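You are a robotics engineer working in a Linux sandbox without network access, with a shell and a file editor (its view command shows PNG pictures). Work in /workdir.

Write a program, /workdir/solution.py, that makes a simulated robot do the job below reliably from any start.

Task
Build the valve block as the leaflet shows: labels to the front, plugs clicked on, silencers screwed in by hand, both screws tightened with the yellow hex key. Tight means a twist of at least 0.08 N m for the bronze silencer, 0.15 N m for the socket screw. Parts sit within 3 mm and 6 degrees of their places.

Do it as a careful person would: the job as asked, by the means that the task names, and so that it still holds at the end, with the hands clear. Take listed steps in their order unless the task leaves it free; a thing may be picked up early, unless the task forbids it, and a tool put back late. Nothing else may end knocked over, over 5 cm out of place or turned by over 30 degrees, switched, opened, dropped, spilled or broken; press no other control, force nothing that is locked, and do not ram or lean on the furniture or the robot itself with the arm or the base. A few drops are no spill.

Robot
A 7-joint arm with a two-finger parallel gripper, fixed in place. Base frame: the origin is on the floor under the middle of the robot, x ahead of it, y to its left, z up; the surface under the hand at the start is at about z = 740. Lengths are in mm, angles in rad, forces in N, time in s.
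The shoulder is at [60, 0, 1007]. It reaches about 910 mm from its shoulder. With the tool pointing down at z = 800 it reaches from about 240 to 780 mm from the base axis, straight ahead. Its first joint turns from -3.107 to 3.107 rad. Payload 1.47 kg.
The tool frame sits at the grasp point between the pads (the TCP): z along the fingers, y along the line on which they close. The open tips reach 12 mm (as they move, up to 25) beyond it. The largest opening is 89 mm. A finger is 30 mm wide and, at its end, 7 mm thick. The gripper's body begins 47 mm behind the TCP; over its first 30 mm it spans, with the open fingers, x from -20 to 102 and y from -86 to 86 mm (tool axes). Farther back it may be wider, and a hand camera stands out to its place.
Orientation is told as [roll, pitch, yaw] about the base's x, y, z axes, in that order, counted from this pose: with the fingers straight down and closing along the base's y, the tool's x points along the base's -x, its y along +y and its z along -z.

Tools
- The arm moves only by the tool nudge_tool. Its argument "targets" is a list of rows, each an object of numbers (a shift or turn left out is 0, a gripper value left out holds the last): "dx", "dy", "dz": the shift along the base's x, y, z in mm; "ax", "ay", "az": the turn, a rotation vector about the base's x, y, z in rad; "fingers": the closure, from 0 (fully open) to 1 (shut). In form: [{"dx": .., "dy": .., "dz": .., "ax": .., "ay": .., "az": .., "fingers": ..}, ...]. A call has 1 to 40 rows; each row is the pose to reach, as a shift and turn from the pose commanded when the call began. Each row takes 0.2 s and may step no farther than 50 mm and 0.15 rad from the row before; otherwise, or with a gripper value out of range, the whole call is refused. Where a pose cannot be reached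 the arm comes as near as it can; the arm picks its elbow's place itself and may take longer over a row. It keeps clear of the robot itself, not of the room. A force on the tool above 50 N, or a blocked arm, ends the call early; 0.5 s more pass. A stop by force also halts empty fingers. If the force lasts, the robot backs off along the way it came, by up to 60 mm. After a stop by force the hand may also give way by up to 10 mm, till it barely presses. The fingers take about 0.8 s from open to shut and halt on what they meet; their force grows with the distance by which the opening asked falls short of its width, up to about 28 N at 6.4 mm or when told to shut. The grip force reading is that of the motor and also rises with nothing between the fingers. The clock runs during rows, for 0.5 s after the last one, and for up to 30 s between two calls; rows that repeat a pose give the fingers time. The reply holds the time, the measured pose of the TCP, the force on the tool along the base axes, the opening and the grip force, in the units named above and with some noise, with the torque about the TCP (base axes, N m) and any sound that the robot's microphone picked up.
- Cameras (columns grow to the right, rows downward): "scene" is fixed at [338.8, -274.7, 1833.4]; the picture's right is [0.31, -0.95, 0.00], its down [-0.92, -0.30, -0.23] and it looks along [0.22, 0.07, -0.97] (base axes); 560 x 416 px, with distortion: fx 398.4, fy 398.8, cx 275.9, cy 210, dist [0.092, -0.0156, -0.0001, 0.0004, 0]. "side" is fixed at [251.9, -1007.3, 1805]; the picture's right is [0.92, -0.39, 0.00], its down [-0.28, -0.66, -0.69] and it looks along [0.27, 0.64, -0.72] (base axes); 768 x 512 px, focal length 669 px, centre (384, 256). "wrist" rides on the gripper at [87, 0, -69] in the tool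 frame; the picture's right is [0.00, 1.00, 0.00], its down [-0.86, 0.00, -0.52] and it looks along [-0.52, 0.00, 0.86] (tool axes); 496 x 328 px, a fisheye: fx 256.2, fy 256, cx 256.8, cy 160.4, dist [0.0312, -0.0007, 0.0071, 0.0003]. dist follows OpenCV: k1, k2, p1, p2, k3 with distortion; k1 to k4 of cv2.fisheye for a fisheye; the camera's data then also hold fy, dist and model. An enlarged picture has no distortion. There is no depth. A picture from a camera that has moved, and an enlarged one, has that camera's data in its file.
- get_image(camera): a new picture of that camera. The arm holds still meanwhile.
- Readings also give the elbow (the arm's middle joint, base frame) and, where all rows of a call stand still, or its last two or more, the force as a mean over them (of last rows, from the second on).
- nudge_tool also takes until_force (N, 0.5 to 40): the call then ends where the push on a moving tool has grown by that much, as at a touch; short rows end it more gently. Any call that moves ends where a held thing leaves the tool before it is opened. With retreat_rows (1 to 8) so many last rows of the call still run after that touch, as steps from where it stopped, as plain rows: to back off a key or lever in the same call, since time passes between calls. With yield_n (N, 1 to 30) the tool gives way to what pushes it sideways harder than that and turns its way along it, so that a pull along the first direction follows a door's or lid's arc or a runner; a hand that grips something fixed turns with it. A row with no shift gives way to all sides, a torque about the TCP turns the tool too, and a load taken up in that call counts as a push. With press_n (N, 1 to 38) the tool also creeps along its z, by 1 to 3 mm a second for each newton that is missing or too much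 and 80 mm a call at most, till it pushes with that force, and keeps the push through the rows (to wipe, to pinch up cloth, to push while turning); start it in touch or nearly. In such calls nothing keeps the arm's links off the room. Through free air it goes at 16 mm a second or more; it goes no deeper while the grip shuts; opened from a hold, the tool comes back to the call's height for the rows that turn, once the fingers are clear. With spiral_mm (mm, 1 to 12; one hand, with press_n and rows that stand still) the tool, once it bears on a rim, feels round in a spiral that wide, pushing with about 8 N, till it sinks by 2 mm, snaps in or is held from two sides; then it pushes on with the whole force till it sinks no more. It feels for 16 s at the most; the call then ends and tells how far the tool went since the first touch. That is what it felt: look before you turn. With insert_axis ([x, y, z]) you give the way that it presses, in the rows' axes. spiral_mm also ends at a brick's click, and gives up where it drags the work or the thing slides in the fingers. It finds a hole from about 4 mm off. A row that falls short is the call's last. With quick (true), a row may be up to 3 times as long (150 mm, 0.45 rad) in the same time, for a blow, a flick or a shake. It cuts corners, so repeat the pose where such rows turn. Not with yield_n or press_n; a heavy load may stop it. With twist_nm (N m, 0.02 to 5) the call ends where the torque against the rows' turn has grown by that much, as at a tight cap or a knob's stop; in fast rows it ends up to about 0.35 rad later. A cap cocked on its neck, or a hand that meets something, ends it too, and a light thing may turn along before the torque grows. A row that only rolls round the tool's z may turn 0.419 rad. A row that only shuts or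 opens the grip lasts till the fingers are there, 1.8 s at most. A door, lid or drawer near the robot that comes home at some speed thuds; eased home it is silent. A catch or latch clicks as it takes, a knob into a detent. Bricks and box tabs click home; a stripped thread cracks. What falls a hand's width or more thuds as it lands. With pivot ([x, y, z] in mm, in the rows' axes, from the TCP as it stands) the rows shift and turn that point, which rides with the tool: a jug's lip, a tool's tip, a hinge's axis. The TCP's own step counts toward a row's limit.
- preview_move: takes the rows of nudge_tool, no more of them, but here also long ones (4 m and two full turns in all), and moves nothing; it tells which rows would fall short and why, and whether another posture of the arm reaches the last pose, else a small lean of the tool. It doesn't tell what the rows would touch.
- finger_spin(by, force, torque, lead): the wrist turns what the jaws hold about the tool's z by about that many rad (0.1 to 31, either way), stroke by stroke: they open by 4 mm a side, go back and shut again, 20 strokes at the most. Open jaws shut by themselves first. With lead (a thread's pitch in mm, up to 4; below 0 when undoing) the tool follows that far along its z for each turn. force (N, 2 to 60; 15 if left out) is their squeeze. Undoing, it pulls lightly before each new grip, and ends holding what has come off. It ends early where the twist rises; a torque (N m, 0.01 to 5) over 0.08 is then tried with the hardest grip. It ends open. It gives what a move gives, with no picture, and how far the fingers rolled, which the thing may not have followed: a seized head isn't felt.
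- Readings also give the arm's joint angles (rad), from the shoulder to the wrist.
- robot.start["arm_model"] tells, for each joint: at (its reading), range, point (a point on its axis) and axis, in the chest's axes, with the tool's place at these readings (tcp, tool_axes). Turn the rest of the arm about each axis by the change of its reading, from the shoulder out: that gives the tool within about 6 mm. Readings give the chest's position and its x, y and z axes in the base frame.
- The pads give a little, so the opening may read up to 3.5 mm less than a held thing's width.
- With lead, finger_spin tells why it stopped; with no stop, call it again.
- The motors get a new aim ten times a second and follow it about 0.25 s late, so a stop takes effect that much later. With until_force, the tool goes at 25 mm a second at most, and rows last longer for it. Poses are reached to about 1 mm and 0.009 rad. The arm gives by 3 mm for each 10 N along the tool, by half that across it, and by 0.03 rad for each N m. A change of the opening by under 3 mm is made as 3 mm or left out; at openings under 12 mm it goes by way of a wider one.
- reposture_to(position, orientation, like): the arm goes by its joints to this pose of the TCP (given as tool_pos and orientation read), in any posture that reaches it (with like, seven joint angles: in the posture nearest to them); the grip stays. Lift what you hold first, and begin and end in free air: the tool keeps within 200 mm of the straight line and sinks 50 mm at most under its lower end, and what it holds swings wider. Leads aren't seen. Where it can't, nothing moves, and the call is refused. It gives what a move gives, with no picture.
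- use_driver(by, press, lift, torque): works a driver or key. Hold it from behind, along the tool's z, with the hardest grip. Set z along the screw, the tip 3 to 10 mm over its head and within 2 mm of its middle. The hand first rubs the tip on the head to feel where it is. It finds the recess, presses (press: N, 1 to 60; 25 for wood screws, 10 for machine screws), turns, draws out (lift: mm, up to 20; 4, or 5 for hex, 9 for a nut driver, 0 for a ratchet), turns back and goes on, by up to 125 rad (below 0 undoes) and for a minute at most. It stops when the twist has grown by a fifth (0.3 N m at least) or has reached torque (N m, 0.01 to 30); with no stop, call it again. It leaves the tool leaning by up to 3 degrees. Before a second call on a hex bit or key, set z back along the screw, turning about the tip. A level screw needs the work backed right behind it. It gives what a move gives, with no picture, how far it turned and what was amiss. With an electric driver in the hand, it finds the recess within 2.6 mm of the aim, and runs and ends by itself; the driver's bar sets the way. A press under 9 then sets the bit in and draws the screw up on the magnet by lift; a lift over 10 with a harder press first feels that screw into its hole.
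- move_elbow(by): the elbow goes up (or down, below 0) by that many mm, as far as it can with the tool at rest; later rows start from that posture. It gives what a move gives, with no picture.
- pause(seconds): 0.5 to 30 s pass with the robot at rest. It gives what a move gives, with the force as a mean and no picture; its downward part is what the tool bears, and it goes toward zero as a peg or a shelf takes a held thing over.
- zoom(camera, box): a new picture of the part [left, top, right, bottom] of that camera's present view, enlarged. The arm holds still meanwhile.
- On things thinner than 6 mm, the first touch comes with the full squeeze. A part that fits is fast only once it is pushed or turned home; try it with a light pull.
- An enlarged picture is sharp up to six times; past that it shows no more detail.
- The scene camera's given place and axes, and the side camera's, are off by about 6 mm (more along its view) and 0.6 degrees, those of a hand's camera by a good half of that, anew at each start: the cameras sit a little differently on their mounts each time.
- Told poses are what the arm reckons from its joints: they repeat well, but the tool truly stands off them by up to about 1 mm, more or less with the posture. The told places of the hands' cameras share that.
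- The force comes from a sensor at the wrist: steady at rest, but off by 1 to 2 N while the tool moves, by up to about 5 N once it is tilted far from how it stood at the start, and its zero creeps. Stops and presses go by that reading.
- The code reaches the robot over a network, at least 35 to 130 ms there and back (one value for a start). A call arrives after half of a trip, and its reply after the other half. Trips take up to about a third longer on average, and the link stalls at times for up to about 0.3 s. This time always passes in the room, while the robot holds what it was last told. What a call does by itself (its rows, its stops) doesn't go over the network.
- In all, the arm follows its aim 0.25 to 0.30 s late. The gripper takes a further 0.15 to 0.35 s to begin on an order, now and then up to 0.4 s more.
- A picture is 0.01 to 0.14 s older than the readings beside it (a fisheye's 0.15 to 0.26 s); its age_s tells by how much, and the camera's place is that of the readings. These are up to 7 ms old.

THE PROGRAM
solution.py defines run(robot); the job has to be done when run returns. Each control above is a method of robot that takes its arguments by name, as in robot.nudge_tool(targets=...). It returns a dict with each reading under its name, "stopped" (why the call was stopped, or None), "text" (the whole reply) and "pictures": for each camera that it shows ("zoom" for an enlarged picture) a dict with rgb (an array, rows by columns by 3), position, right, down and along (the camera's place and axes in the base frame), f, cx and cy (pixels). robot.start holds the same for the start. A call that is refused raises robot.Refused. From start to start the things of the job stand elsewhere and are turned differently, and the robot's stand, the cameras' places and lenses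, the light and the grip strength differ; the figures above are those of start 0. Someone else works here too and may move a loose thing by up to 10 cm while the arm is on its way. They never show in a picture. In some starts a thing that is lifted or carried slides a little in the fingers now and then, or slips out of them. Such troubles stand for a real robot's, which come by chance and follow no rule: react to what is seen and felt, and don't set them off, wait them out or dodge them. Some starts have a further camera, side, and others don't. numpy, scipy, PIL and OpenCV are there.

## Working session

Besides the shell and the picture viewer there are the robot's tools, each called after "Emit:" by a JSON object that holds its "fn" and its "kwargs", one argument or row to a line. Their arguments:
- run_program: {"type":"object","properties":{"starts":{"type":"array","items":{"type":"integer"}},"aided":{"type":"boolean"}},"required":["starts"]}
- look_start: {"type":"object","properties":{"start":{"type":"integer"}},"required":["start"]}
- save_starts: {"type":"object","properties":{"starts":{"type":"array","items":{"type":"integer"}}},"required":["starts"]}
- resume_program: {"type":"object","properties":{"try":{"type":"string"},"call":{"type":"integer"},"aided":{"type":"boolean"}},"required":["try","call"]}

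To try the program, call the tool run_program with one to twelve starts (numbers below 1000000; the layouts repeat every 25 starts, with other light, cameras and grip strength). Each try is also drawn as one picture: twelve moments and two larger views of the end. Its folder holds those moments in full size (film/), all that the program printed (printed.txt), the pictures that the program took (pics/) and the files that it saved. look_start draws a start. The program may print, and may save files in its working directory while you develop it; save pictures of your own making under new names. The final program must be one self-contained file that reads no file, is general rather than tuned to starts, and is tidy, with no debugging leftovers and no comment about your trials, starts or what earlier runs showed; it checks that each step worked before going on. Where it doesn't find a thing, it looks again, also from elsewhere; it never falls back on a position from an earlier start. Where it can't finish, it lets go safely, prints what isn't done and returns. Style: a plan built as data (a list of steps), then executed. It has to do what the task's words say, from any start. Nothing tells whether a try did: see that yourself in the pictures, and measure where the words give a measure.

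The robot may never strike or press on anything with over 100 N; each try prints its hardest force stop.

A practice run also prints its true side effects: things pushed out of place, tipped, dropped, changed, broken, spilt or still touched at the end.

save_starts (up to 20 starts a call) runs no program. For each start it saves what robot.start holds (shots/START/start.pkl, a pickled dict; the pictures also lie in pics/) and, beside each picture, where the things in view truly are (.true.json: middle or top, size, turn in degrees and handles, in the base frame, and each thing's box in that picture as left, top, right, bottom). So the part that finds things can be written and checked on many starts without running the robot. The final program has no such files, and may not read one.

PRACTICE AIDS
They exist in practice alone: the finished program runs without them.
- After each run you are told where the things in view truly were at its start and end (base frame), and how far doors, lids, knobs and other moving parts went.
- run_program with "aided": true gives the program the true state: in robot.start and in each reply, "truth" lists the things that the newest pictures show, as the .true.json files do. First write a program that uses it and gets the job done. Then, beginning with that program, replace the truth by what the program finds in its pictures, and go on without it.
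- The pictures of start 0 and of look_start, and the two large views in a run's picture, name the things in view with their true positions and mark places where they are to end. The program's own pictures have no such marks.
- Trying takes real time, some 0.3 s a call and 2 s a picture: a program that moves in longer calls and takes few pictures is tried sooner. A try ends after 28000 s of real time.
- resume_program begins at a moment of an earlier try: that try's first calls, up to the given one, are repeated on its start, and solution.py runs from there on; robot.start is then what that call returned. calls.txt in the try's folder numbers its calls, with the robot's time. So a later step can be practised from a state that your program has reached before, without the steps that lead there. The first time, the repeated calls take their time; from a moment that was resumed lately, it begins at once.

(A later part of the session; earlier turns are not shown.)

```bash
cd /workdir && wc -l src/*.py && cat src/j_work.py
```

```text
   76 src/a_geom.py
  156 src/b_shape.py
   63 src/c_kin.py
  269 src/d_view.py
   84 src/e_kinds.py
  200 src/f_world.py
   66 src/g_arm.py
  266 src/h_plan.py
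  247 src/i_hand.py
  367 src/j_work.py
   41 src/k_run.py
 1835 total
# ---------------------------------------------------------------- fitting the parts

# How a thing goes into its seat. Heights over the seat: where to stop and look, where it stops if it misses, and under
# which it has entered. Then how far to the front to feel for the rim, from how far off it enters, and the push home.
Way = namedtuple('Way', 'hover rim entry aside catch push')
WAYS = {
    SILENCER: Way(32, 7, 5.6, -5, 1.0, 0),
    VALVE: Way(44, 8, 4, 3.5, 0.9, 8),
    BLANK: Way(44, 8, 4, 3.5, 0.9, 8),
    PLUG: Way(30, 7.1, 3.5, 3.5, 0.6, 25),
    BAR: Way(34, 4.7, 2.4, 4, 1.0, 6),
    SCREW: Way(34, 17, 10, 0, 1.8, 0),
    KEY: Way(18, 4.8, 1.6, 4.5, 0.85, 0),
}
INTO_STAND = Way(58, 44, 30, 0, 1.3, 0)
SPOTS = np.array([(x, y, 0) for x, y in itertools.product(np.linspace(-4.2, 4.2, 29), repeat=2)])      # round a seat
LOCAL = (2, 2, 0.1, 0.002, 0.002, 0.01)         # the slack of a mounted thing, seen from a new posture of the arm

# A thread's pitch, how deep the fingers take its head, and the twist (N m) to which it is tightened.
Thread = namedtuple('Thread', 'pitch bite twist')
THREADS = {SILENCER: Thread(1.3, 8, 0.14), SCREW: Thread(1.25, 6.5, 0.26)}
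SOCKET_FLOOR = 3.2      # over the underside of a screw's head
HEXAGON = math.pi / 3


class Fitter(Hand):
    """Carries out the steps of the plan. Each can be begun anew after it has raised Trouble."""

    def __init__(self, robot):
        super().__init__(robot)
        self.key_axes = None        # how the key was turned in its holder

    def seat(self, place):
        return self.world.of(MANIFOLD)[0].pose @ pose(place)

    def sight(self, base, seat, way, height_known):
        """From one picture, corrects the held thing's pose, and gives the seat as it lies on its base."""
        held = self.world.held
        if way is WAYS[KEY]:        # its black tip shows only against the bar
            inward = (self.seat((0, POSTS[0][1], 0)) - seat)[:3, 3]
            self.move(shifted(self.arm.aim, ((seat - self.held_pose)[:3, 3] + 0.22 * inward) * (1, 1, 0)))
        middle = (carry(self.held_pose, held.kind.heart if held.kind is BAR else Z * 10) + carry(seat, Z * way.rim)) / 2
        view = self.photo(middle, 0.7 * held.shape.radius + 28)
        screens = [*self.world.besides(base), Placed(held.shape, self.held_pose)]
        frame, proof = settle(base.shape, base.pose, view, LOCAL, pose(seat[:3, 3]), screens)
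        trace('base', base.kind.name, (frame @ invert(base.pose) @ seat - seat)[:3, 3], proof)  # dev
        if self.sight_held(view, height_known) > 1.5 and height_known:
            self.rise(20)
            raise Trouble(f'the {held.kind.name} has slid in the fingers')
        return frame @ invert(base.pose) @ seat

    def height_over(self, seat):
        return self.held_pose[2, 3] - seat[2, 3]

    def rests_at(self, seat, height):
        """Corrects how low the held thing hangs, now that it bears on something of known height over a seat."""
        self.in_hand = invert(self.arm.tool) @ shifted(self.held_pose, Z * (height - self.height_over(seat)))

    def approach(self, base, seat, way):
        """Brings the held thing over its seat, and finds how low it hangs by a touch on the rim."""
        self.travel(shifted(seat, Z * way.hover) @ invert(self.in_hand))
        seen = self.sight(base, seat, way, False)
        beside = shifted(seen, self.seat(Z)[:3, 1] * -way.aside)
        self.bring(shifted(beside, Z * way.hover))
        if self.arm.go(shifted(self.arm.aim, Z * (way.rim + 4 - way.hover)), step=4, until_force=4) and way.aside:
            if not self.feel_down(12):
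                self.rise()
                raise Trouble(f'the {self.world.held.kind.name} did not touch its seat')
        self.check_grip()
        trace('rim', self.height_over(seat) - way.rim, self.arm.stopped)  # dev
        if abs(self.height_over(seat) - way.rim) > 6:
            self.rise()
            self.world.lost_at = seat[:3, 3]
            raise Trouble(f'the {self.world.held.kind.name} met something over its seat')
        if way.aside:
            self.rests_at(seat, way.rim)
            self.rise(3)

    def enter(self, base, seat, way):
        """Tries the held thing at its seat, each time where the misses so far leave the best odds, till it goes in.

        Gives the seat as seen.
        """
        def caught(offsets):
            return np.exp(-np.square(np.square(offsets).sum(-1) / way.catch ** 2))

        odds = (1 + np.square(SPOTS).sum(1) / 0.8 ** 2) ** -2
        for _ in range(16):
            seen = self.sight(base, seat, way, bool(way.aside))
            spot = SPOTS[np.argmax(caught(SPOTS[:, None] - SPOTS) @ odds)]
            self.bring(shifted(seen, Z * (way.rim + 2.5) + spot))
            trace('over', spot, (self.held_pose - seen)[:3, 3])  # dev
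            self.feel_down(way.rim + 6)
            odds *= 1 - 0.85 * caught(SPOTS - (self.held_pose - seen)[:3, 3] * (1, 1, 0))
            trace('tap', spot, (self.held_pose - seen)[:3, 3], self.arm.force)  # dev
            if self.height_over(seat) > way.rim + 1:
                self.rests_at(seat, way.rim)
            elif way is WAYS[KEY]:
                self.seek_hexagon(seen, way)
            if self.height_over(seat) < way.entry:
                return seen
            self.rise(max(way.rim + 2.5 - self.height_over(seat), 2))
        self.rise()
        raise Trouble(f'the {self.world.held.kind.name} does not go into its seat')

    def seek_hexagon(self, seat, way):
        """Turns the key, bearing lightly, till it drops into the socket or a sixth of a turn has gone by."""
        start = shifted(self.arm.aim, Z * -3)
        for angle in (0.37, 0.74, 1.11):
            if self.height_over(seat) < way.entry:
                return
            self.arm.go(swung(start, seat[:3, 3], Z * -angle), bend=0.1, twist_nm=0.15)
            if self.arm.force[2] < 2:
                self.feel_down(way.rim)
                start[2, 3] = self.arm.aim[2, 3] - 3

    def insert(self, holder, berth):
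        """Sets the held thing into a berth of a holder."""
        kind = self.world.held.kind
        way = INTO_STAND if kind is KEY else WAYS[kind]._replace(aside=0)
        self.approach(holder, berth, way)
        self.let_go(self.enter(holder, berth, way))

    def free_berth(self, kind, room, hold, grip):
        """An empty place in a holder that a thing can be set into with this grip, the key turned as it was; or None."""
        others = [thing for thing in self.world.things if not thing.kind.folds and thing.kind.count > 1]
        berths = [berth for berth in self.world.berths(kind) if all(norm((berth - thing.pose)[:3, 3]) > 15 for thing in others)]
        seats = [pose(berth[:3, 3], self.key_axes) for berth in berths] if kind is KEY else [
            each for berth in berths for each in variants(kind, berth)]
        seats.sort(key=lambda seat: norm(turn_of(invert(seat @ grip) @ self.arm.tool)))
        return next((seat for seat in seats if room.takes(seat @ grip, opened(hold.width), least=1.5)), None)

    def put_away(self):
        """Puts what the hand holds back into a holder, or else on a free spot of the bench."""
        kind, grip, room = self.world.held.kind, invert(self.in_hand), Room(self.world.things)
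        berth = self.free_berth(kind, room, self.hold, grip)
        if berth is not None:
            return self.insert(self.world.of(STAND if kind is KEY else TRAY)[0], berth)
        spots = free_spots(room, kind, self.arm.tool[:3, 3])
        for rest in (frame[:3, :3] for rest in kind.stations for frame in variants(kind, pose(axes=rest))):
            if abs(rest[2] @ self.hold.axis) < 0.05 and clears_bench(kind, self.hold, grip, rest):
                for goal in put_down(kind, self.hold, grip, rest, room, spots, self.arm.joints):
                    return self.set_down(goal)
        raise Trouble(f'there is no place to put the {kind.name} down')

    def fetch(self, kind, goal_for):
        """Ends with a thing of this kind in a grip for which `goal_for` finds a pose to take it to. Gives that pose."""
        def goal(hold, grip):
            return goal_for(kind, Room([thing for thing in self.world.things if thing.fixed or thing.kind is not kind]), hold, grip)

        def serves(hold, grip):
            return goal(hold, grip) is not None

        held = self.world.held
        if held and (held.kind is not kind or held.failures >= 1):
            self.put_away()
        for _ in range(6):
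            if self.world.held:
                if serves(self.hold, invert(self.in_hand)):
                    return goal(self.hold, invert(self.in_hand))
                self.put_away()
            thing, pick = self.choose(kind, serves)
            pick = self.home_in(thing, pick, serves)
            trace('pick', kind.name, pick.pose, pick.hold.width, pick.grip, pick.goal)  # dev
            if kind is KEY and self.key_axes is None:
                self.key_axes = turn(Z * heading(pick.pose[:, 0]))
            thing.failures = 0
            self.take(thing, pick)
            if pick.goal is not None:
                self.set_down(pick.goal)
        raise Trouble(f'no grip on the {kind.name} would serve')

    def twist_about(self, axis):
        """The twist with which the work holds back a clockwise turn."""
        return (self.arm.moment + np.cross((self.arm.tool[:3, 3] - axis) / 1000, self.arm.force))[2]

    def wind(self, axis, angle, goal, step):
        """Turns clockwise about an upright by an angle at most. Gives how far it went and whether the twist came."""
        arm, start, unloaded = self.arm, self.arm.aim, self.twist_about(axis)
        gone = wary = 0.0
        while gone < angle - 0.02:
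            ahead = min(gone + 0.08, angle) if gone < wary else angle
            angles = [*np.linspace(gone, ahead, math.ceil((ahead - gone) / step) + 1)[1:], ahead]
            arrived = arm.follow([swung(start, axis, Z * -each) for each in angles], twist_nm=0.07 if gone >= wary else 0.3)
            self.check_grip()
            gone += wrap(-turn_of(arm.aim[:3, :3] @ start[:3, :3].T)[2] - ahead) + ahead - gone if not arrived else ahead - gone
            felt = self.twist_about(axis) - unloaded
            trace('wind', gone, felt, arm.force, arm.stopped)  # dev
            if felt > goal:
                arm.go(swung(arm.aim, axis, Z * 0.05))
                return gone, True
            if not arrived or felt > 0.05:
                wary = gone + 0.2
        return gone, False

    def swing(self, axis, angle):
        """Turns the hand, which is clear of the work, about an upright."""
        start = self.arm.aim
        rows = [swung(start, axis, Z * each) for each in np.linspace(0, angle, math.ceil(abs(angle) / 0.28) + 1)]
        if not self.arm.follow(rows[1:] + rows[-1:], quick=True):
            self.check_grip()
            raise Trouble(f'the hand did not turn: {self.arm.stopped}')

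    def measure(self, thing, seat, slack, view=None):
        """Where a picture shows a thing that should be on a seat, in the seat's frame; None if it is not there."""
        view = view or self.photo(carry(seat, thing.shape.middle), thing.shape.radius + 22)
        manifold, screens = self.world.of(MANIFOLD)[0], self.world.besides(thing)
        drift = fit(manifold.shape, manifold.pose, [view], LOCAL, pose(seat[:3, 3]), 2.5, self.world.besides(manifold)) @ invert(manifold.pose)
        frame, proof = settle(thing.shape, drift @ thing.pose, view, slack, screens=screens)
        trace('measured', thing.kind.name, (drift @ seat - seat)[:3, 3], twist_of(invert(drift @ seat) @ thing.kind.like(frame, seat)), proof)  # dev
        return invert(drift @ seat) @ thing.kind.like(frame, seat) if proof.paint > 0.6 and proof.edges > 0.5 else None

    def mount(self, kind, place, on):
        """Puts a part on its seat, pushes it home or starts its thread, and checks that it is there."""
        world, way, nominal = self.world, WAYS[kind], self.seat(place)
        if world.mounted(kind, nominal):
            return
        seat = self.fetch(kind, functools.partial(seat_for, nominal))
        base = min((thing for thing in world.of(on) if thing.fixed), key=lambda thing: norm((thing.pose - seat)[:3, 3]))
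        world.held.failures += 0.5
        self.arm.heard = []
        self.approach(base, seat, way)
        seen = self.enter(base, seat, way)
        if way.push:
            self.feel_down(way.push / 2 + 4, way.push, 0.8)
        height = self.height_over(seat)
        trace('home', height, self.arm.heard)  # dev
        if kind in THREADS:
            high, low = sector(Room(world.things), self.arm.aim, seen[:3, 3], opened(self.hold.width))
            self.move(shifted(self.arm.aim, Z * -1.2))
            height -= self.wind(seen[:3, 3], min(high - low, 3.0), THREADS[kind].twist, 0.14)[0] * THREADS[kind].pitch / math.tau
        thing = self.let_go(shifted(nominal, Z * height * (kind in THREADS)), 40)
        found = self.measure(thing, thing.pose, (1, 1, 0.5, 0.01, 0.01, 0.03))
        if found is None or kind.gap(found, np.eye(4)) > 2.8:
            world.things.remove(thing)
            world.lost_at = seat[:3, 3]
            raise Trouble(f'the {kind.name} is not on its seat')
        thing.fixed, thing.clicked = True, bool(self.arm.heard)

    def press_home(self, kind, place):
        """Presses on a plug with the shut fingers if it has not been heard to click."""
        seat = self.seat(place)
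        plug, top = self.world.mounted(kind, seat), kind.shape.hull[:, 2].max()
        if not plug.clicked:
            self.arm.heard = []
            self.travel(hand_down(carry(seat, Z * (top + tip_depth(0) + 8)), heading(seat[:, 0]) + HALF), 0)
            self.feel_down(30, 28, 1)
            self.rise()
            trace('pressed', self.arm.heard)  # dev
            found = self.measure(plug, seat, (0.5, 0.5, 1, 0.01, 0.01, 0.03))
            if not self.arm.heard and (found is None or found[2, 3] > 0.8):
                raise Trouble(f'the {kind.name} has not clicked on')

    def turn_by_hand(self, kind, place, proud):
        """Turns a threaded part with the fingers: till it is tight, or only till it stands `proud` mm over its seat."""
        seat, thread, hold = self.seat(place), THREADS[kind], HOLDS[kind][0]
        thing, opening = self.world.mounted(kind, seat), opened(hold.width)
        over = kind.shape.hull[:, 2].max() - thread.bite + tip_depth(hold.width)
        room = Room(self.world.besides(thing))
        high, low = sector(room, hand_down(seat[:3, 3] + Z * (over + proud), 0), seat[:3, 3], opening)
        for _ in range(4):
            self.travel(hand_down(thing.pose[:3, 3] + Z * (over + 25), high), opening)
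            view = self.photo(thing.middle, 40)
            found = self.measure(thing, seat, (0.3, 0.3, 3, 0.003, 0.003, 0.01), view)
            if found is None:
                thing.fixed = False
                raise Trouble(f'the {kind.name} is not in its thread')
            thing.pose = shifted(seat, Z * found[2, 3])
            if proud and found[2, 3] < proud + 0.8:
                return
            axis = settle(kind.shape, thing.pose, view, LOCAL, screens=self.world.besides(thing))[0][:3, 3]
            self.move(hand_down(axis + Z * over, high), step=5, until_force=5)
            to_go = (found[2, 3] - (proud or -2.5)) / thread.pitch * math.tau
            while to_go > 0.3:
                self.arm.grip(0)
                if abs(self.arm.opening - hold.width) > 3:
                    raise Trouble(f'the fingers missed the {kind.name}')
                gone, tight = self.wind(axis, min(high - low, to_go), thread.twist / 2 if proud else thread.twist, 0.14 if proud else 0.1)
                self.arm.grip(opening)
                to_go -= gone
                thing.pose = shifted(seat, Z * max(thing.pose[2, 3] - seat[2, 3] - gone * thread.pitch / math.tau, 0))
                if tight:
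                    self.rise(25)
                    return self.check_tight(thing, seat)
                if to_go > 0.3:
                    self.swing(axis, gone)
                    self.move(hand_down(np.r_[axis[:2], thing.pose[2, 3] + over], high))
            self.rise(25)
        raise Trouble(f'the {kind.name} does not run down')

    def check_tight(self, thing, seat):
        found = self.measure(thing, seat, (0.3, 0.3, 3, 0.003, 0.003, 0.01))
        if found is None or found[2, 3] > 1.8:
            raise Trouble(f'the {thing.kind.name} has stuck short of its seat')
        thing.pose = seat

    def tighten_with_key(self, kind, place):
        """Turns a screw with the key, stroke by stroke, till it is tight."""
        seat, thread, way = self.seat(place), THREADS[kind], WAYS[KEY]
        screw, (manifold,) = self.world.mounted(kind, seat), self.world.of(MANIFOLD)
        socket = first = self.fetch(KEY, functools.partial(seat_for, shifted(screw.pose, Z * SOCKET_FLOOR)))
        high, low = sector(Room(self.world.things), socket @ invert(self.in_hand), socket[:3, 3], self.hold.width)
        self.approach(manifold, socket, way)
        for _ in range(12):
            axis = self.enter(manifold, socket, way)[:3, 3]
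            used = wrap(heading(first[:, 0]) - heading(self.held_pose[:, 0]))
            gone, tight = self.wind(axis, high - low - used, thread.twist, 0.1)
            screw.pose = shifted(seat, Z * max(screw.pose[2, 3] - seat[2, 3] - gone * thread.pitch / math.tau, 0))
            if not tight:
                self.move(swung(self.arm.aim, axis, Z * 0.04))
            self.rise(way.rim + 4)
            if tight:
                self.rise(12)
                return self.check_tight(screw, seat)
            back = HEXAGON * math.floor((used + gone) / HEXAGON)
            self.swing(axis, back)
            socket = pose(screw.pose[:3, 3] + Z * SOCKET_FLOOR, turn(Z * heading(self.held_pose[:, 0])))
        raise Trouble(f'the {kind.name} does not get tight')

    def return_key(self):
        """Puts the key back into its holder, turned as it was, and looks that it stands there."""
        world = self.world
        if not world.of(STAND) or world.lost_at is not None:
            self.search([STAND, KEY])
        if not world.of(STAND):
            raise Trouble('the key holder is not to be seen')
        if not any(world.berthed(KEY, key.pose) for key in world.of(KEY)):
            berth = self.fetch(KEY, self.free_berth)
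            self.insert(world.of(STAND)[0], berth)
        (key,) = world.of(KEY)
        world.examine(key, self.photo(key.middle, key.shape.radius + 22))
        if key not in world.things or not world.berthed(KEY, key.pose):
            world.lost_at = key.middle
            raise Trouble('the key is not in its holder')

    def inspect(self):
        """Looks at the parts on top of the finished block from both ends, and leaves the hand clear of it."""
        manifold = self.world.of(MANIFOLD)[0]
        for x, side in ((-55, HALF + 0.5), (55, -0.5)):
            view = self.look_at(carry(manifold.pose, (x, 0, 30)), 90, 200, heading(manifold.pose[:, 0]) + side)
            for thing in self.world.things:
                if thing.kind in (SILENCER, PLUG, BAR, SCREW) and carry(invert(manifold.pose), thing.middle)[0] * x >= -1:
                    found = self.measure(thing, thing.pose, (1.5, 1.5, 0.5, 0.01, 0.01, 0.03), view)
                    if found is None or thing.kind.gap(found, np.eye(4)) > 3:
                        raise Trouble(f'a {thing.kind.name} is not on its seat')
        self.withdraw()

    def withdraw(self):
        self.travel(lookout(520, 0, math.copysign(QUARTER, -self.arm.tool[1, 0])))

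    def leave(self):
        """Puts down what the hand holds, as well as can be, and takes the hand away."""
        for action in (self.put_away, self.lower_and_open, self.withdraw):
            try:
                if self.world.held or action == self.withdraw:
                    action()
            except (Trouble, self.arm.robot.Refused):
                pass

    def lower_and_open(self):
        spots = free_spots(Room(self.world.things), self.world.held.kind, self.arm.tool[:3, 3])
        if spots:
            self.travel(hand_down(spots[0] + Z * 160, QUARTER))
        self.feel_down(self.arm.aim[2, 3] - BENCH, 4, 4)
        self.let_go(self.held_pose)
```

```bash
cd /workdir && cat src/f_world.py
```

```text
# ---------------------------------------------------------------- finding things

RESTING = (5, 5, 0.2, 0.003, 0.003, 0.2)        # the slack of a thing on a level surface
LOOSE = (8, 8, 8, 0.02, 0.02, 0.1)              # and of one seen by a camera that is not calibrated yet
Guess = namedtuple('Guess', 'kind pose proof')


class Thing:
    def __init__(self, kind, frame):
        self.kind, self.shape, self.pose = kind, kind.shape, frame
        self.fixed = kind is MANIFOLD       # it is not expected to move
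        self.clicked = False                # it was heard to snap home
        self.failures = 0                   # of tries to pick it
        self.views = []                     # the close ones that showed it where it is now

    @property
    def middle(self):
        return carry(self.pose, self.shape.middle)


def sound(proof):
    return proof.shown > 0.45 and proof.paint > 0.62 and proof.edges > 0.45 and proof.paint + proof.edges > 1.3


def guesses(kind, starts, views, screens, slack=RESTING, most=4):
    """The distinct poses to which the best of these starts settle, the likeliest first."""
    shape, step, distinct = kind.shape, kind.shape.radius / 3, []
    slid = sorted((slide(shape, start, views, screens, step) for start in starts), key=lambda pair: -pair[1])
    for frame, score in slid:
        if score > max(0, 0.7 * slid[0][1]) and len(distinct) < most and all(kind.apart(frame, other) for other in distinct):
            distinct.append(frame)
    distinct += [swung(frame, carry(frame, shape.middle), Z * HALF) for frame in distinct[:1]]
    found = []
    for frame in distinct:
        scale = min(view.scale(frame[:3, 3]) for view in views)
        frame = fit(shape, slide(shape, frame, views, screens, step)[0], views, slack,
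                    reach=max(2.0, 4 * scale, shape.radius / 25), screens=screens)
        proof = judge(shape, frame, views, screens)
        toppled = (1 - frame[2, 2]) ** 2 * 20 * scale       # a coarse picture needs more to show an unusual pose
        found.append(Guess(kind, frame, proof._replace(merit=proof.merit - toppled)))
    return sorted(found, key=lambda guess: -guess.proof.merit)


def calibrate(eye, manifold, views):
    """Finds how the camera sits on the hand, and where the manifold stands, from views of it from several sides.

    Gives how far, in mm, the views still disagree.
    """
    told, shape = eye.mount, manifold.shape
    manifold.pose = MANIFOLD.standing(turn(Z * heading(manifold.pose[:, 0])), manifold.middle, BENCH)
    for reach in (5, 2):
        sightings, start = [], manifold.pose
        for view in views:
            frame = fit(shape, slide(shape, start, [view], (), 4)[0] if reach > 2 else start, [view], LOOSE, reach=reach)
            points = view.edges(shape, frame, ())[0][::8]
            trace('calib', reach, judge(shape, frame, [view]).edges)  # dev
            if judge(shape, frame, [view]).edges > 0.7:
                sightings.append((view, carry(invert(frame), points), view.pixels(points), view.scale(frame[:3, 3])))
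        if len(sightings) < 3:
            return math.inf

        def misses(change):
            eye.mount = told @ twist(change[:6])
            manifold.pose = start @ pose((*change[6:8], 0), turn(Z * change[8]))
            return np.concatenate([(view.pixels(carry(manifold.pose, points)) - pixels).ravel() * scale / len(points) ** 0.5
                                   for view, points, pixels, scale in sightings])

        best = least_squares(lambda change: np.r_[misses(change) / 0.2, change[:3] / 4, change[3:6] / 0.007], np.zeros(9))
    return norm(misses(best.x)) / math.sqrt(len(sightings))


class World:
    """The things whose places are known, and the one in the hand, which is not among them."""

    def __init__(self):
        self.things, self.held = [], None
        self.lost_at = None     # where a thing went missing that has not been looked for yet
        self.decoys = []        # things that a close look did not bear out

    def of(self, kind):
        return [thing for thing in self.things if thing.kind is kind]

    def besides(self, *things):
        return [thing for thing in self.things if thing not in things]

    def loose(self, kind):
        return [thing for thing in self.of(kind) if not thing.fixed]

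    def mounted(self, kind, seat):
        """The thing of this kind that has been mounted at a seat, or None."""
        return next((thing for thing in self.of(kind) if thing.fixed and norm((thing.pose - seat)[:2, 3]) < 8), None)

    def lacks(self, kind):
        return len(self.of(kind)) + bool(self.held and self.held.kind is kind) < kind.count

    def berths(self, kind):
        """The poses at which holders take a thing of this kind."""
        if kind is KEY:
            return [stand.pose @ pose(Z * -44) for stand in self.of(STAND)]
        return [tray.pose @ pose(X * slot) for tray in self.of(TRAY) for slot in SLOTS if not kind.folds]

    def berthed(self, kind, frame):
        return any(norm((frame - berth)[:3, 3]) < 8 for berth in self.berths(kind))

    def blobs(self, kind, view):
        """The middles of the patches of a kind's paint that no known thing accounts for."""
        known = [thing for thing in self.things if thing.kind.paint == kind.paint or thing.kind not in (MANIFOLD, TRAY, STAND)]
        mask = (view.paints[PAINTS.index(kind.paint)] > 0.3) & ~view.covered(known, 3)
        _, _, stats, middles = cv2.connectedComponentsWithStats(mask.astype(np.uint8))
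        smallest = np.prod(np.sort(np.ptp(corners_of(kind.shape.pieces[0]), axis=0))[1:]) / 4
        spots = [view.point_at(middle, BENCH + 20) for middle in middles]
        return [middle for middle, spot, area in zip(middles[1:], spots[1:], stats[1:, cv2.CC_STAT_AREA])
                if area * view.scale(spot) ** 2 > smallest and norm(spot - SHOULDER) < 1300]

    def floor_at(self, spot):
        """The height of the top that a thing would rest on at this spot."""
        tops = [BENCH]
        for thing in self.things:
            if (thing.fixed or thing.kind in (TRAY, STAND)) and thing.pose[2, 2] > 0.99:
                local = carry(invert(thing.pose), spot)
                tops += [thing.pose[2, 3] + piece.high[2] for piece in thing.shape.blocks
                         if ((piece.low < local) & (local < piece.high))[:2].all()]
        return max(tops)

    def starts(self, kind, view, pixel):
        """Poses from which to try a kind on a patch of its paint: first those in a holder, then those on a top."""
        hearts = [(berth, carry(berth, kind.heart)) for berth in self.berths(kind)]
        berths = [berth for berth, heart in hearts if norm(view.pixels(heart) - pixel) * view.scale(heart) < 20]
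        if berths:
            yield [pose(berth[:3, 3], axes) for berth in berths for axes in kind.headings(np.eye(3))]
        resting = []
        for rest in kind.rests:
            raised = carry(kind.standing(rest, Z, 0), kind.heart)[2]
            for floor in {self.floor_at(view.point_at(pixel, BENCH + top + raised)) for top in (0, 26, 36, 52, 76)} | {BENCH}:
                spot = view.point_at(pixel, floor + raised)
                if 0 <= self.floor_at(spot) - floor < 8:
                    resting += [kind.standing(axes, spot, floor) for axes in kind.headings(rest)]
        yield resting

    def likely(self, kind, view, pixel, screens, slack=RESTING, most=4, known=()):
        """The poses of a kind that a view bears out at a pixel, the likeliest first."""
        for starts in self.starts(kind, view, pixel):
            found = [guess for guess in guesses(kind, [*known, *starts], [view], screens, slack, most) if sound(guess.proof)]
            if found:
                return found
        return []

    def notice(self, views, kinds, slack=RESTING):
        """Adds the things of these kinds that the views show and that are not known yet."""
        found = []
        for kind, view in itertools.product(filter(self.lacks, kinds), views):
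            for pixel in self.blobs(kind, view):
                found += [(guess, view) for guess in self.likely(kind, view, pixel, self.things, slack)[:1]]
        for guess, view in sorted(found, key=lambda pair: (not self.berthed(*pair[0][:2]), -pair[0].proof.merit)):
            proof = judge(guess.kind.shape, guess.pose, [view], self.things)
            heart = carry(guess.pose, guess.kind.heart)
            others = self.things + [decoy for decoy in self.decoys if decoy.kind is guess.kind]
            alone = all(thing.shape.distance(carry(invert(thing.pose), [heart]))[0] > 3 for thing in others)
            if sound(proof) and proof.area > 0.7 * guess.proof.area and alone and self.lacks(guess.kind):
                self.things.append(Thing(guess.kind, guess.pose))
                trace('noticed', guess.kind.name, guess.pose, proof)  # dev

    def review(self, views):
        """Forgets the loose things that the views show to be gone, and adds those that they show anew."""
        for view, thing in itertools.product(views, list(self.things)):
            if not thing.fixed and thing in self.things:
                proof = judge(thing.shape, thing.pose, [view], self.besides(thing))
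                if proof.shown > 0.7 and proof.area > thing.shape.radius ** 2 / 2 and proof.paint < 0.55:
                    self.things.remove(thing)
                    trace('gone', thing.kind.name, thing.pose, proof)  # dev
        for kinds in ((LEAFLET,), (TRAY, STAND), (BAR, KEY, VALVE, BLANK, PLUG, SILENCER), (VALVE, PLUG, SILENCER), (SCREW,)):
            self.notice(views, kinds)

    def examine(self, thing, view):
        """Settles a loose thing's pose from a close view.

        Gives the lead of that pose over the best other one. If the thing is not there, forgets it and gives None.
        """
        kind, screens = thing.kind, self.besides(thing)
        found = self.likely(kind, view, view.pixels(carry(thing.pose, kind.heart)), screens, most=8, known=[thing.pose])
        if not found:
            self.things.remove(thing)
            self.decoys += [] if thing.views or self.berthed(kind, thing.pose) else [thing]
            return None
        if norm(carry(found[0].pose, kind.shape.middle) - thing.middle) > 5:
            thing.views = []

        def merit(guess):
            refits = [(fit(kind.shape, guess.pose, [old], RESTING, reach=2, screens=screens), old) for old in thing.views]
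            return guess.proof.merit + sum(judge(kind.shape, frame, [old], screens).merit for frame, old in refits)

        (best, frame), *others = sorted(((merit(guess), guess.pose) for guess in found), key=lambda pair: -pair[0])
        trace('examined', kind.name, frame, found[0].proof, [(round(best - m), round(kind.gap(frame, f))) for m, f in others])  # dev
        thing.pose = settle(kind.shape, kind.like(frame, thing.pose), view, RESTING, screens=screens)[0]
        thing.views = thing.views[-2:] + [view]
        for holder in self.of(STAND if kind is KEY else TRAY) if self.berthed(kind, frame) else ():
            holder.pose = fit(holder.shape, holder.pose, [view], (2, 2, 0.1, 0.003, 0.003, 0.03), screens=self.besides(holder))
        return min((best - rival for rival, other in others if kind.apart(frame, other)), default=math.inf)
```

```bash
cd /workdir && cat src/i_hand.py src/g_arm.py src/k_run.py
```

```text
# ---------------------------------------------------------------- looking, moving and picking

WIDE = [115, 0, 399, 220]       # the part of the hand camera's picture that lies in front of the fingers


def lookout(x, y, yaw, lean=0.0):
    return pose((x, y, 1065 + 40 * lean), turn(Y * -lean) @ hand_down(Z, yaw)[:3, :3])


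# Rounds of poses, each of which shows the bench in another way. The first pose faces the leaflet.
ROUNDS = [[lookout(560, 80 * way, -QUARTER * way, 0.8), lookout(562, 270 * way, QUARTER * way), lookout(600, 10 * way, QUARTER * way),
           lookout(562, -250 * way, QUARTER * way), lookout(540, -469 * way, QUARTER * way, 0.2)] for way in (1, -1)]
ROUNDS.append([lookout(400, y, math.copysign(QUARTER, y)) for y in (480, 230, 1, -230, -480)])


def squared(frame, hold):
    """A thing's pose in the tool frame once the pads have centred it and set it square between them."""
    axis = frame[:3, :3] @ hold.axis
    frame = swung(frame, carry(frame, hold.heart), np.cross(axis, Y * np.sign(axis[1])))
    return shifted(frame, -Y * carry(frame, hold.heart)[1])


class Hand:
    """Finds things, and picks them up and sets them down. `in_hand` is the held thing's pose in the tool frame."""

    def __init__(self, robot):
        self.arm, self.world = Arm(robot), World()
        self.eye = Eye(robot.start['pictures']['wrist'], self.arm.tool)
        self.hold = self.in_hand = None

    @property
    def load(self):
        return [Placed(self.world.held.shape, self.in_hand)] if self.world.held else []

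    @property
    def held_pose(self):
        return self.arm.tool @ self.in_hand

    def check_grip(self):
        held = self.world.held
        if held and self.arm.opening < self.hold.width - 4.5:
            self.world.held = None
            self.world.lost_at = np.r_[self.arm.tool[:2, 3], BENCH]
            raise Trouble(f'the {held.kind.name} slipped out of the fingers')

    def move(self, *goals, **options):
        """Goes straight through the goals, where nothing should be in the way."""
        arrived = self.arm.go(*goals, **options)
        self.check_grip()
        if not arrived:
            raise Trouble(f'the hand did not get there: {self.arm.stopped}')

    def rise(self, by=HOVER, **options):
        goals = (shifted(self.arm.aim, Z * by * share) for share in (1, 0.7, 0.4))
        self.move(next((goal for goal in goals if joints_for(goal, roll_limit=4) is not None), self.arm.aim), **options)

    def travel(self, goal, opening=None):
        """Takes the hand to a pose, over whatever is in the way."""
        arm, room, posture = self.arm, Room(self.world.things), joints_for(goal)
        widest = max(arm.opening, opening or 0)
        if posture is None:
            raise Trouble('a pose is out of reach')
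        if np.abs(posture - arm.joints)[[0, 1, 3, 5, 6]].max() < 0.5 and all(
                room.for_load(tool, widest, self.load) > 6 for tool in between(arm.aim, goal, 15)):
            return self.move(goal, opening=opening)
        way = route(room, arm.aim, goal, arm.joints, widest, self.load)
        if way is None:
            raise Trouble('there is no clear way for the hand')
        first, last = way
        if first is not arm.aim:
            self.move(first)
        try:
            arrived = arm.reposture(last, joints_for(last))
        except arm.robot.Refused:
            arrived = self.detour(last)
        self.check_grip()
        if not arrived:
            raise Trouble(f'the hand did not get there: {arm.stopped}')
        return self.move(goal, opening=opening)

    def detour(self, goal):
        """Changes the posture high over the middle of the bench, for a move too wide to be made in one."""
        start, end = joints_for(self.arm.aim, roll_limit=4), joints_for(goal)
        high = joints_for(lookout(520, 0, QUARTER))
        high[[0, 6]] = (start + end)[[0, 6]] / 2
        return self.arm.reposture(tool_at(high), high) and self.arm.reposture(goal, end)

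    def picture(self, box):
        picture = self.arm.robot.zoom(camera='wrist', box=box)['pictures']['zoom']
        view = View(picture, self.arm.tool, self.arm.opening, self.eye)
        trace('view', view)  # dev
        return view

    def photo(self, point, radius):
        return self.picture(self.eye.box(carry(invert(self.arm.tool @ self.eye.mount), point), radius))

    def view_from(self, tool):
        self.travel(tool)
        return self.picture(WIDE)

    def look_at(self, point, radius, distance, side=None):
        room = Room(self.world.things)
        for farther in (1, 1.3, 1.7):
            for tool in viewpoints(point, distance * farther, side, self.arm.joints):
                if room.for_hand(tool, self.arm.opening) > 18 and room.for_load(tool, self.arm.opening, self.load) > 18:
                    self.travel(tool)
                    return self.photo(point, radius)
        raise Trouble('there is no room to look from')

    def look_round(self):
        """Finds the manifold and the leaflet, calibrates the camera on the manifold, and then finds the rest."""
        world, views = self.world, []
        world.things = []
        for tools in ROUNDS:
            views += [self.view_from(tool) for tool in tools]
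            colour = np.median(np.vstack([view.rgb.reshape(-1, 3) for view in views[1:5]]), axis=0)
            self.eye.cast = (colour / colour[1]).astype(np.float32)
            world.notice(views[-len(tools):], (LEAFLET, MANIFOLD, STAND, KEY), LOOSE)
            if world.of(MANIFOLD) and world.of(LEAFLET):
                break
        else:
            raise Trouble('the manifold or the leaflet is not to be seen')
        (manifold,), (leaflet,) = world.of(MANIFOLD), world.of(LEAFLET)
        along = heading(manifold.pose[:, 0])
        close = [self.look_at(carry(manifold.pose, (x, 0, 0)), 0.5 * distance, distance, along + side)
                 for x, distance, side in ((0, 270, 0.6), (50, 190, -0.3), (0, 270, HALF - 0.6), (-50, 190, HALF + 0.3))]
        manifold.pose = guesses(MANIFOLD, [manifold.pose], close[::2], (), LOOSE)[0].pose
        disagreement = calibrate(self.eye, manifold, close)
        trace('calibrated', disagreement, manifold.pose, self.eye.mount)  # dev
        if disagreement > 1.2:
            raise Trouble('the views of the manifold disagree')
        leaflet.pose = guesses(LEAFLET, [LEAFLET.standing(leaflet.pose[:3, :3], leaflet.middle, BENCH)], views, (), most=1)[0].pose
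        leaflet.fixed = True
        world.things = [manifold, leaflet]
        world.review(views)
        self.search(KINDS, ROUNDS[1:2])

    def search(self, kinds, rounds=ROUNDS):
        """Looks for the missing things of these kinds: first where one was lost, then all over the bench."""
        spot, self.world.lost_at = self.world.lost_at, None
        looks = [functools.partial(self.look_at, spot, 150, 310, side) for side in (QUARTER, -QUARTER) if spot is not None]
        for look in looks + [functools.partial(self.view_from, tool) for tools in rounds for tool in tools]:
            if not any(map(self.world.lacks, kinds)):
                break
            self.world.review([look()])

    def choose(self, kind, serves):
        """The loose thing of a kind that is easiest to pick, and the pick for it, which may be None."""
        if self.world.lost_at is not None or not self.world.loose(kind):
            self.search([kind])
        things = sorted(self.world.loose(kind), key=lambda thing: (thing.failures, norm(thing.middle - self.arm.tool[:3, 3])))
        if not things:
            raise Trouble(f'no {kind.name} is to be seen')
        plans = [(thing, plan_pick(self.world, thing, serves, self.arm.joints)) for thing in things]
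        return min(plans, key=lambda plan: (plan[0].failures, plan[1] is None, bool(plan[1]) and plan[1].goal is not None))

    def home_in(self, thing, pick, serves):
        """Looks closely at a thing till its pose is certain, and ends over it with the pick to make."""
        side, lead = None, math.inf
        for _ in range(6):
            if pick and lead >= 15:
                self.travel(shifted(pick.pose @ pick.grip, Z * HOVER), pick.opening)
                view = self.photo(thing.middle, thing.shape.radius + 22)
            else:
                side = heading(thing.pose[:, 1]) + 0.4 if side is None else side + HALF * 0.8
                view = self.look_at(thing.middle, thing.shape.radius + 22, 130 + thing.shape.radius, side)
            spot, lead = np.r_[thing.middle[:2], BENCH], self.world.examine(thing, view)
            if lead is None:
                self.world.lost_at = spot
                raise Trouble(f'the {thing.kind.name} is not where it was')
            pick = plan_pick(self.world, thing, serves, self.arm.joints)
            if lead >= 15 and pick is None:
                break
            if lead >= 15 and norm(twist_of(invert(shifted(pick.pose @ pick.grip, Z * HOVER)) @ view.tool) * LEVER) < 15:
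                return pick
        thing.failures += 1
        raise Trouble(f'no sure way to pick the {thing.kind.name} was found')

    def take(self, thing, pick):
        """Comes down on a thing, makes sure that it is still there, grips it and lifts it."""
        arm, kind, tool, screens = self.arm, thing.kind, pick.pose @ pick.grip, self.world.besides(thing)
        self.move(shifted(tool, Z * HOVER), opening=pick.opening)
        there = arm.go(tool, step=5, until_force=4)
        if there:
            view = self.photo(thing.middle, thing.shape.radius + 8)
            frame, proof = settle(thing.shape, pick.pose, view, RESTING, screens=screens)
            trace('before closing', proof, kind.gap(frame, pick.pose))  # dev
            there = proof.paint > 0.6 and proof.edges > 0.45 and kind.gap(frame, pick.pose) < 3.5
        if there:
            arm.grip(0)
            there = -4 < arm.opening - pick.hold.width < 1.6
        if not there:
            thing.failures += 0.4
            arm.grip(max(pick.opening, opened(arm.opening)))
            self.move(shifted(arm.aim, Z * (tool[2, 3] + HOVER - arm.aim[2, 3])))
            raise Trouble(f'the fingers did not find the {kind.name} as it was seen')
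        self.world.things.remove(thing)
        thing.pose, thing.views = pick.pose, []
        self.world.held, self.hold, self.in_hand = thing, pick.hold, squared(invert(arm.tool) @ frame, pick.hold)
        self.rise()

    def sight_held(self, view, height_known=False):
        """Corrects the held thing's pose from a view, and gives how far it has slid up or down between the pads."""
        shape, frame, screens = self.world.held.shape, view.tool @ self.in_hand, self.world.things
        across = view.tool[:3, 1]
        basis = pose(frame[:3, 3], np.c_[np.cross(across, Z), across, Z])
        found = [settle(shape, frame, view, (2, 0.5, 0.1 if height_known else 0.3, 0.004, 0.02, 0.004), basis, screens)]
        if found[0][1].edges < 0.8:
            found += [settle(shape, swung(shifted(frame, Z * -drop), view.tool[:3, 3], across * angle), view,
                             (4, 0.5, 4, 0.004, 0.1, 0.004), basis, screens) for drop in (0, 5, 10) for angle in (0, -0.15, 0.15)]
        best = int(np.argmax([proof.merit + 40 * (not index) for index, (_, proof) in enumerate(found)]))
        trace('held', best, twist_of(invert(basis) @ found[best][0] @ invert(frame) @ basis), found[0][1], found[best][1])  # dev
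        self.in_hand = invert(view.tool) @ found[best][0]
        return abs(found[best][0][2, 3] - frame[2, 3])

    def bring(self, frame, **options):
        """Takes the held thing straight to a pose, and makes up for what the arm falls short of it."""
        self.move(frame @ invert(self.in_hand), **options)
        short = (frame - self.held_pose)[:3, 3] * (1, 1, 0)
        if norm(short) > 0.35:
            self.move(shifted(self.arm.aim, short))

    def feel_down(self, depth, force=3.0, step=1.2):
        """Lowers the hand till it bears on something, by a depth at most. Tells whether it does."""
        bears = not self.arm.go(shifted(self.arm.aim, Z * -depth), step=step, until_force=force)
        self.check_grip()
        return bears

    def let_go(self, frame, rise=HOVER):
        """Opens the fingers from a thing that now stands at this pose, and lifts the hand off."""
        thing, self.world.held = self.world.held, None
        thing.pose = frame
        self.world.things.append(thing)
        self.arm.grip(opened(self.hold.width))
        self.rise(rise)
        return thing

    def set_down(self, goal):
        held = self.world.held
        self.travel(shifted(goal, Z * 30) @ invert(self.in_hand))
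        self.sight_held(self.photo(carry(self.held_pose, held.shape.middle), held.shape.radius + 10))
        if self.arm.go(shifted(goal, Z * 5) @ invert(self.in_hand), step=4, until_force=4):
            self.feel_down(12)
        self.check_grip()
        self.let_go(held.kind.standing(goal[:3, :3], carry(self.held_pose, held.kind.heart), BENCH))


# ---------------------------------------------------------------- the robot's controls

WIDEST = 89.0
LEVER = np.array([1, 1, 1, 100, 100, 100])      # weighs a pose's turn against its shift


def between(start, end, step=45.0, bend=0.14):
    """The poses on the straight way from one pose to another, without the first."""
    shift, swing = end[:3, 3] - start[:3, 3], turn_of(end[:3, :3] @ start[:3, :3].T)
    count = max(1, math.ceil(max(norm(shift) / step, norm(swing) / bend) - 1e-6))
    return [pose(start[:3, 3] + shift * k / count, turn(swing * k / count) @ start[:3, :3]) for k in range(1, count + 1)]


class Arm:
    """The robot's controls in terms of poses. `aim` is the commanded pose, from which the rows of a move count."""

    def __init__(self, robot):
        self.robot, self.heard = robot, []
        self.note(robot.start)
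        self.aim = self.tool

    def note(self, reply):
        self.reply, self.opening, self.stopped = reply, reply['opening'], reply['stopped']
        self.tool = pose(reply['tool_pos'], Rotation.from_euler('xyz', reply['orientation']).as_matrix() @ HAND_DOWN)
        self.force, self.moment = np.array(reply['wrist_force']), np.array(reply['moment'])
        self.joints = np.array(reply['joint angles'])
        self.heard += [line for line in reply['text'].splitlines() if line.startswith('heard')]

    def follow(self, poses, opening=None, **options):
        """Goes through the poses, one row each, and tells whether it got to the last."""
        for first in range(0, len(poses), 40):
            chunk, start = poses[first:first + 40], self.aim
            rows = [dict(zip(('dx', 'dy', 'dz', 'ax', 'ay', 'az'),
                             map(float, [*(goal - start)[:3, 3], *turn_of(goal[:3, :3] @ start[:3, :3].T)])))
                    for goal in chunk]
            if opening is not None:
                rows[0]['fingers'] = float(np.clip(1 - opening / WIDEST, 0, 1))
            self.note(self.robot.nudge_tool(targets=rows, **options))
            if not self.stopped and 'out of reach' not in self.reply['text']:
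                self.aim = chunk[-1]
                continue
            self.aim = self.tool
            if "row's line" in self.reply['text']:
                line = [step for pair in zip([start, *chunk], chunk) for step in between(*pair, 0.1, 0.001)]
                self.aim = min(line, key=lambda step: norm(twist_of(invert(step) @ self.tool) * LEVER))
            return False
        return True

    def go(self, *goals, step=45.0, bend=0.14, **options):
        """Goes straight to each goal in turn and settles at the last."""
        poses = [row for pair in zip([self.aim, *goals], goals) for row in between(*pair, step, bend)]
        return self.follow(poses + poses[-1:], **options)

    def reposture(self, goal, joints):
        angles = Rotation.from_matrix(goal[:3, :3] @ HAND_DOWN).as_euler('xyz')
        self.note(self.robot.reposture_to(position=goal[:3, 3].tolist(), orientation=angles.tolist(), like=joints.tolist()))
        self.aim = self.tool if self.stopped else goal
        return not self.stopped

    def rest(self):
        self.follow([self.aim] * 2)

    def grip(self, opening):
        self.follow([self.aim], opening)


# ---------------------------------------------------------------- the job

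Step = namedtuple('Step', 'words skill details')
PLAN = [Step('find the parts', Fitter.look_round, ())]
for end, port in zip(('left', 'right'), PORTS):
    PLAN += [Step(f'start the {end} silencer in its port', Fitter.mount, (SILENCER, (*port, 0), MANIFOLD)),
             Step(f'screw the {end} silencer tight by hand', Fitter.turn_by_hand, (SILENCER, (*port, 0), 0))]
for number, x in enumerate(STATIONS[:3], 1):
    PLAN += [Step(f'put a valve on station {number}', Fitter.mount, (VALVE, (x, 0, 0), MANIFOLD))]
PLAN += [Step('put the blanking block on station 4', Fitter.mount, (BLANK, (STATIONS[3], 0, 0), MANIFOLD))]
for number, x in enumerate(STATIONS[:3], 1):
    PLAN += [Step(f'put a plug on valve {number}', Fitter.mount, (PLUG, (x, 14, 34), VALVE)),
             Step(f'see that plug {number} has clicked on', Fitter.press_home, (PLUG, (x, 14, 34)))]
PLAN += [Step('lay the clamp bar on its posts', Fitter.mount, (BAR, (0, -12, 34), MANIFOLD))]
for end, post in zip(('left', 'right'), POSTS):
    PLAN += [Step(f'start the {end} screw in its post', Fitter.mount, (SCREW, (*post, 48), BAR)),
             Step(f'run the {end} screw down', Fitter.turn_by_hand, (SCREW, (*post, 48), 1.5))]
for end, post in zip(('left', 'right'), POSTS):
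    PLAN += [Step(f'tighten the {end} screw with the key', Fitter.tighten_with_key, (SCREW, (*post, 48)))]
PLAN += [Step('put the key back', Fitter.return_key, ()), Step('check the finished block', Fitter.inspect, ())]
ATTEMPTS = 8


def carry_out(fitter, step):
    for _ in range(ATTEMPTS):
        try:
            step.skill(fitter, *step.details)
            return True
        except (Trouble, fitter.arm.robot.Refused) as trouble:
            print(f'{step.words}: {trouble}')
    return False


def run(robot):
    fitter = Fitter(robot)
    for number, step in enumerate(PLAN):
        if not carry_out(fitter, step):
            fitter.leave()
            print('Not done:', '; '.join(rest.words for rest in PLAN[number:]))
            return
    print('The valve block is built.')
```

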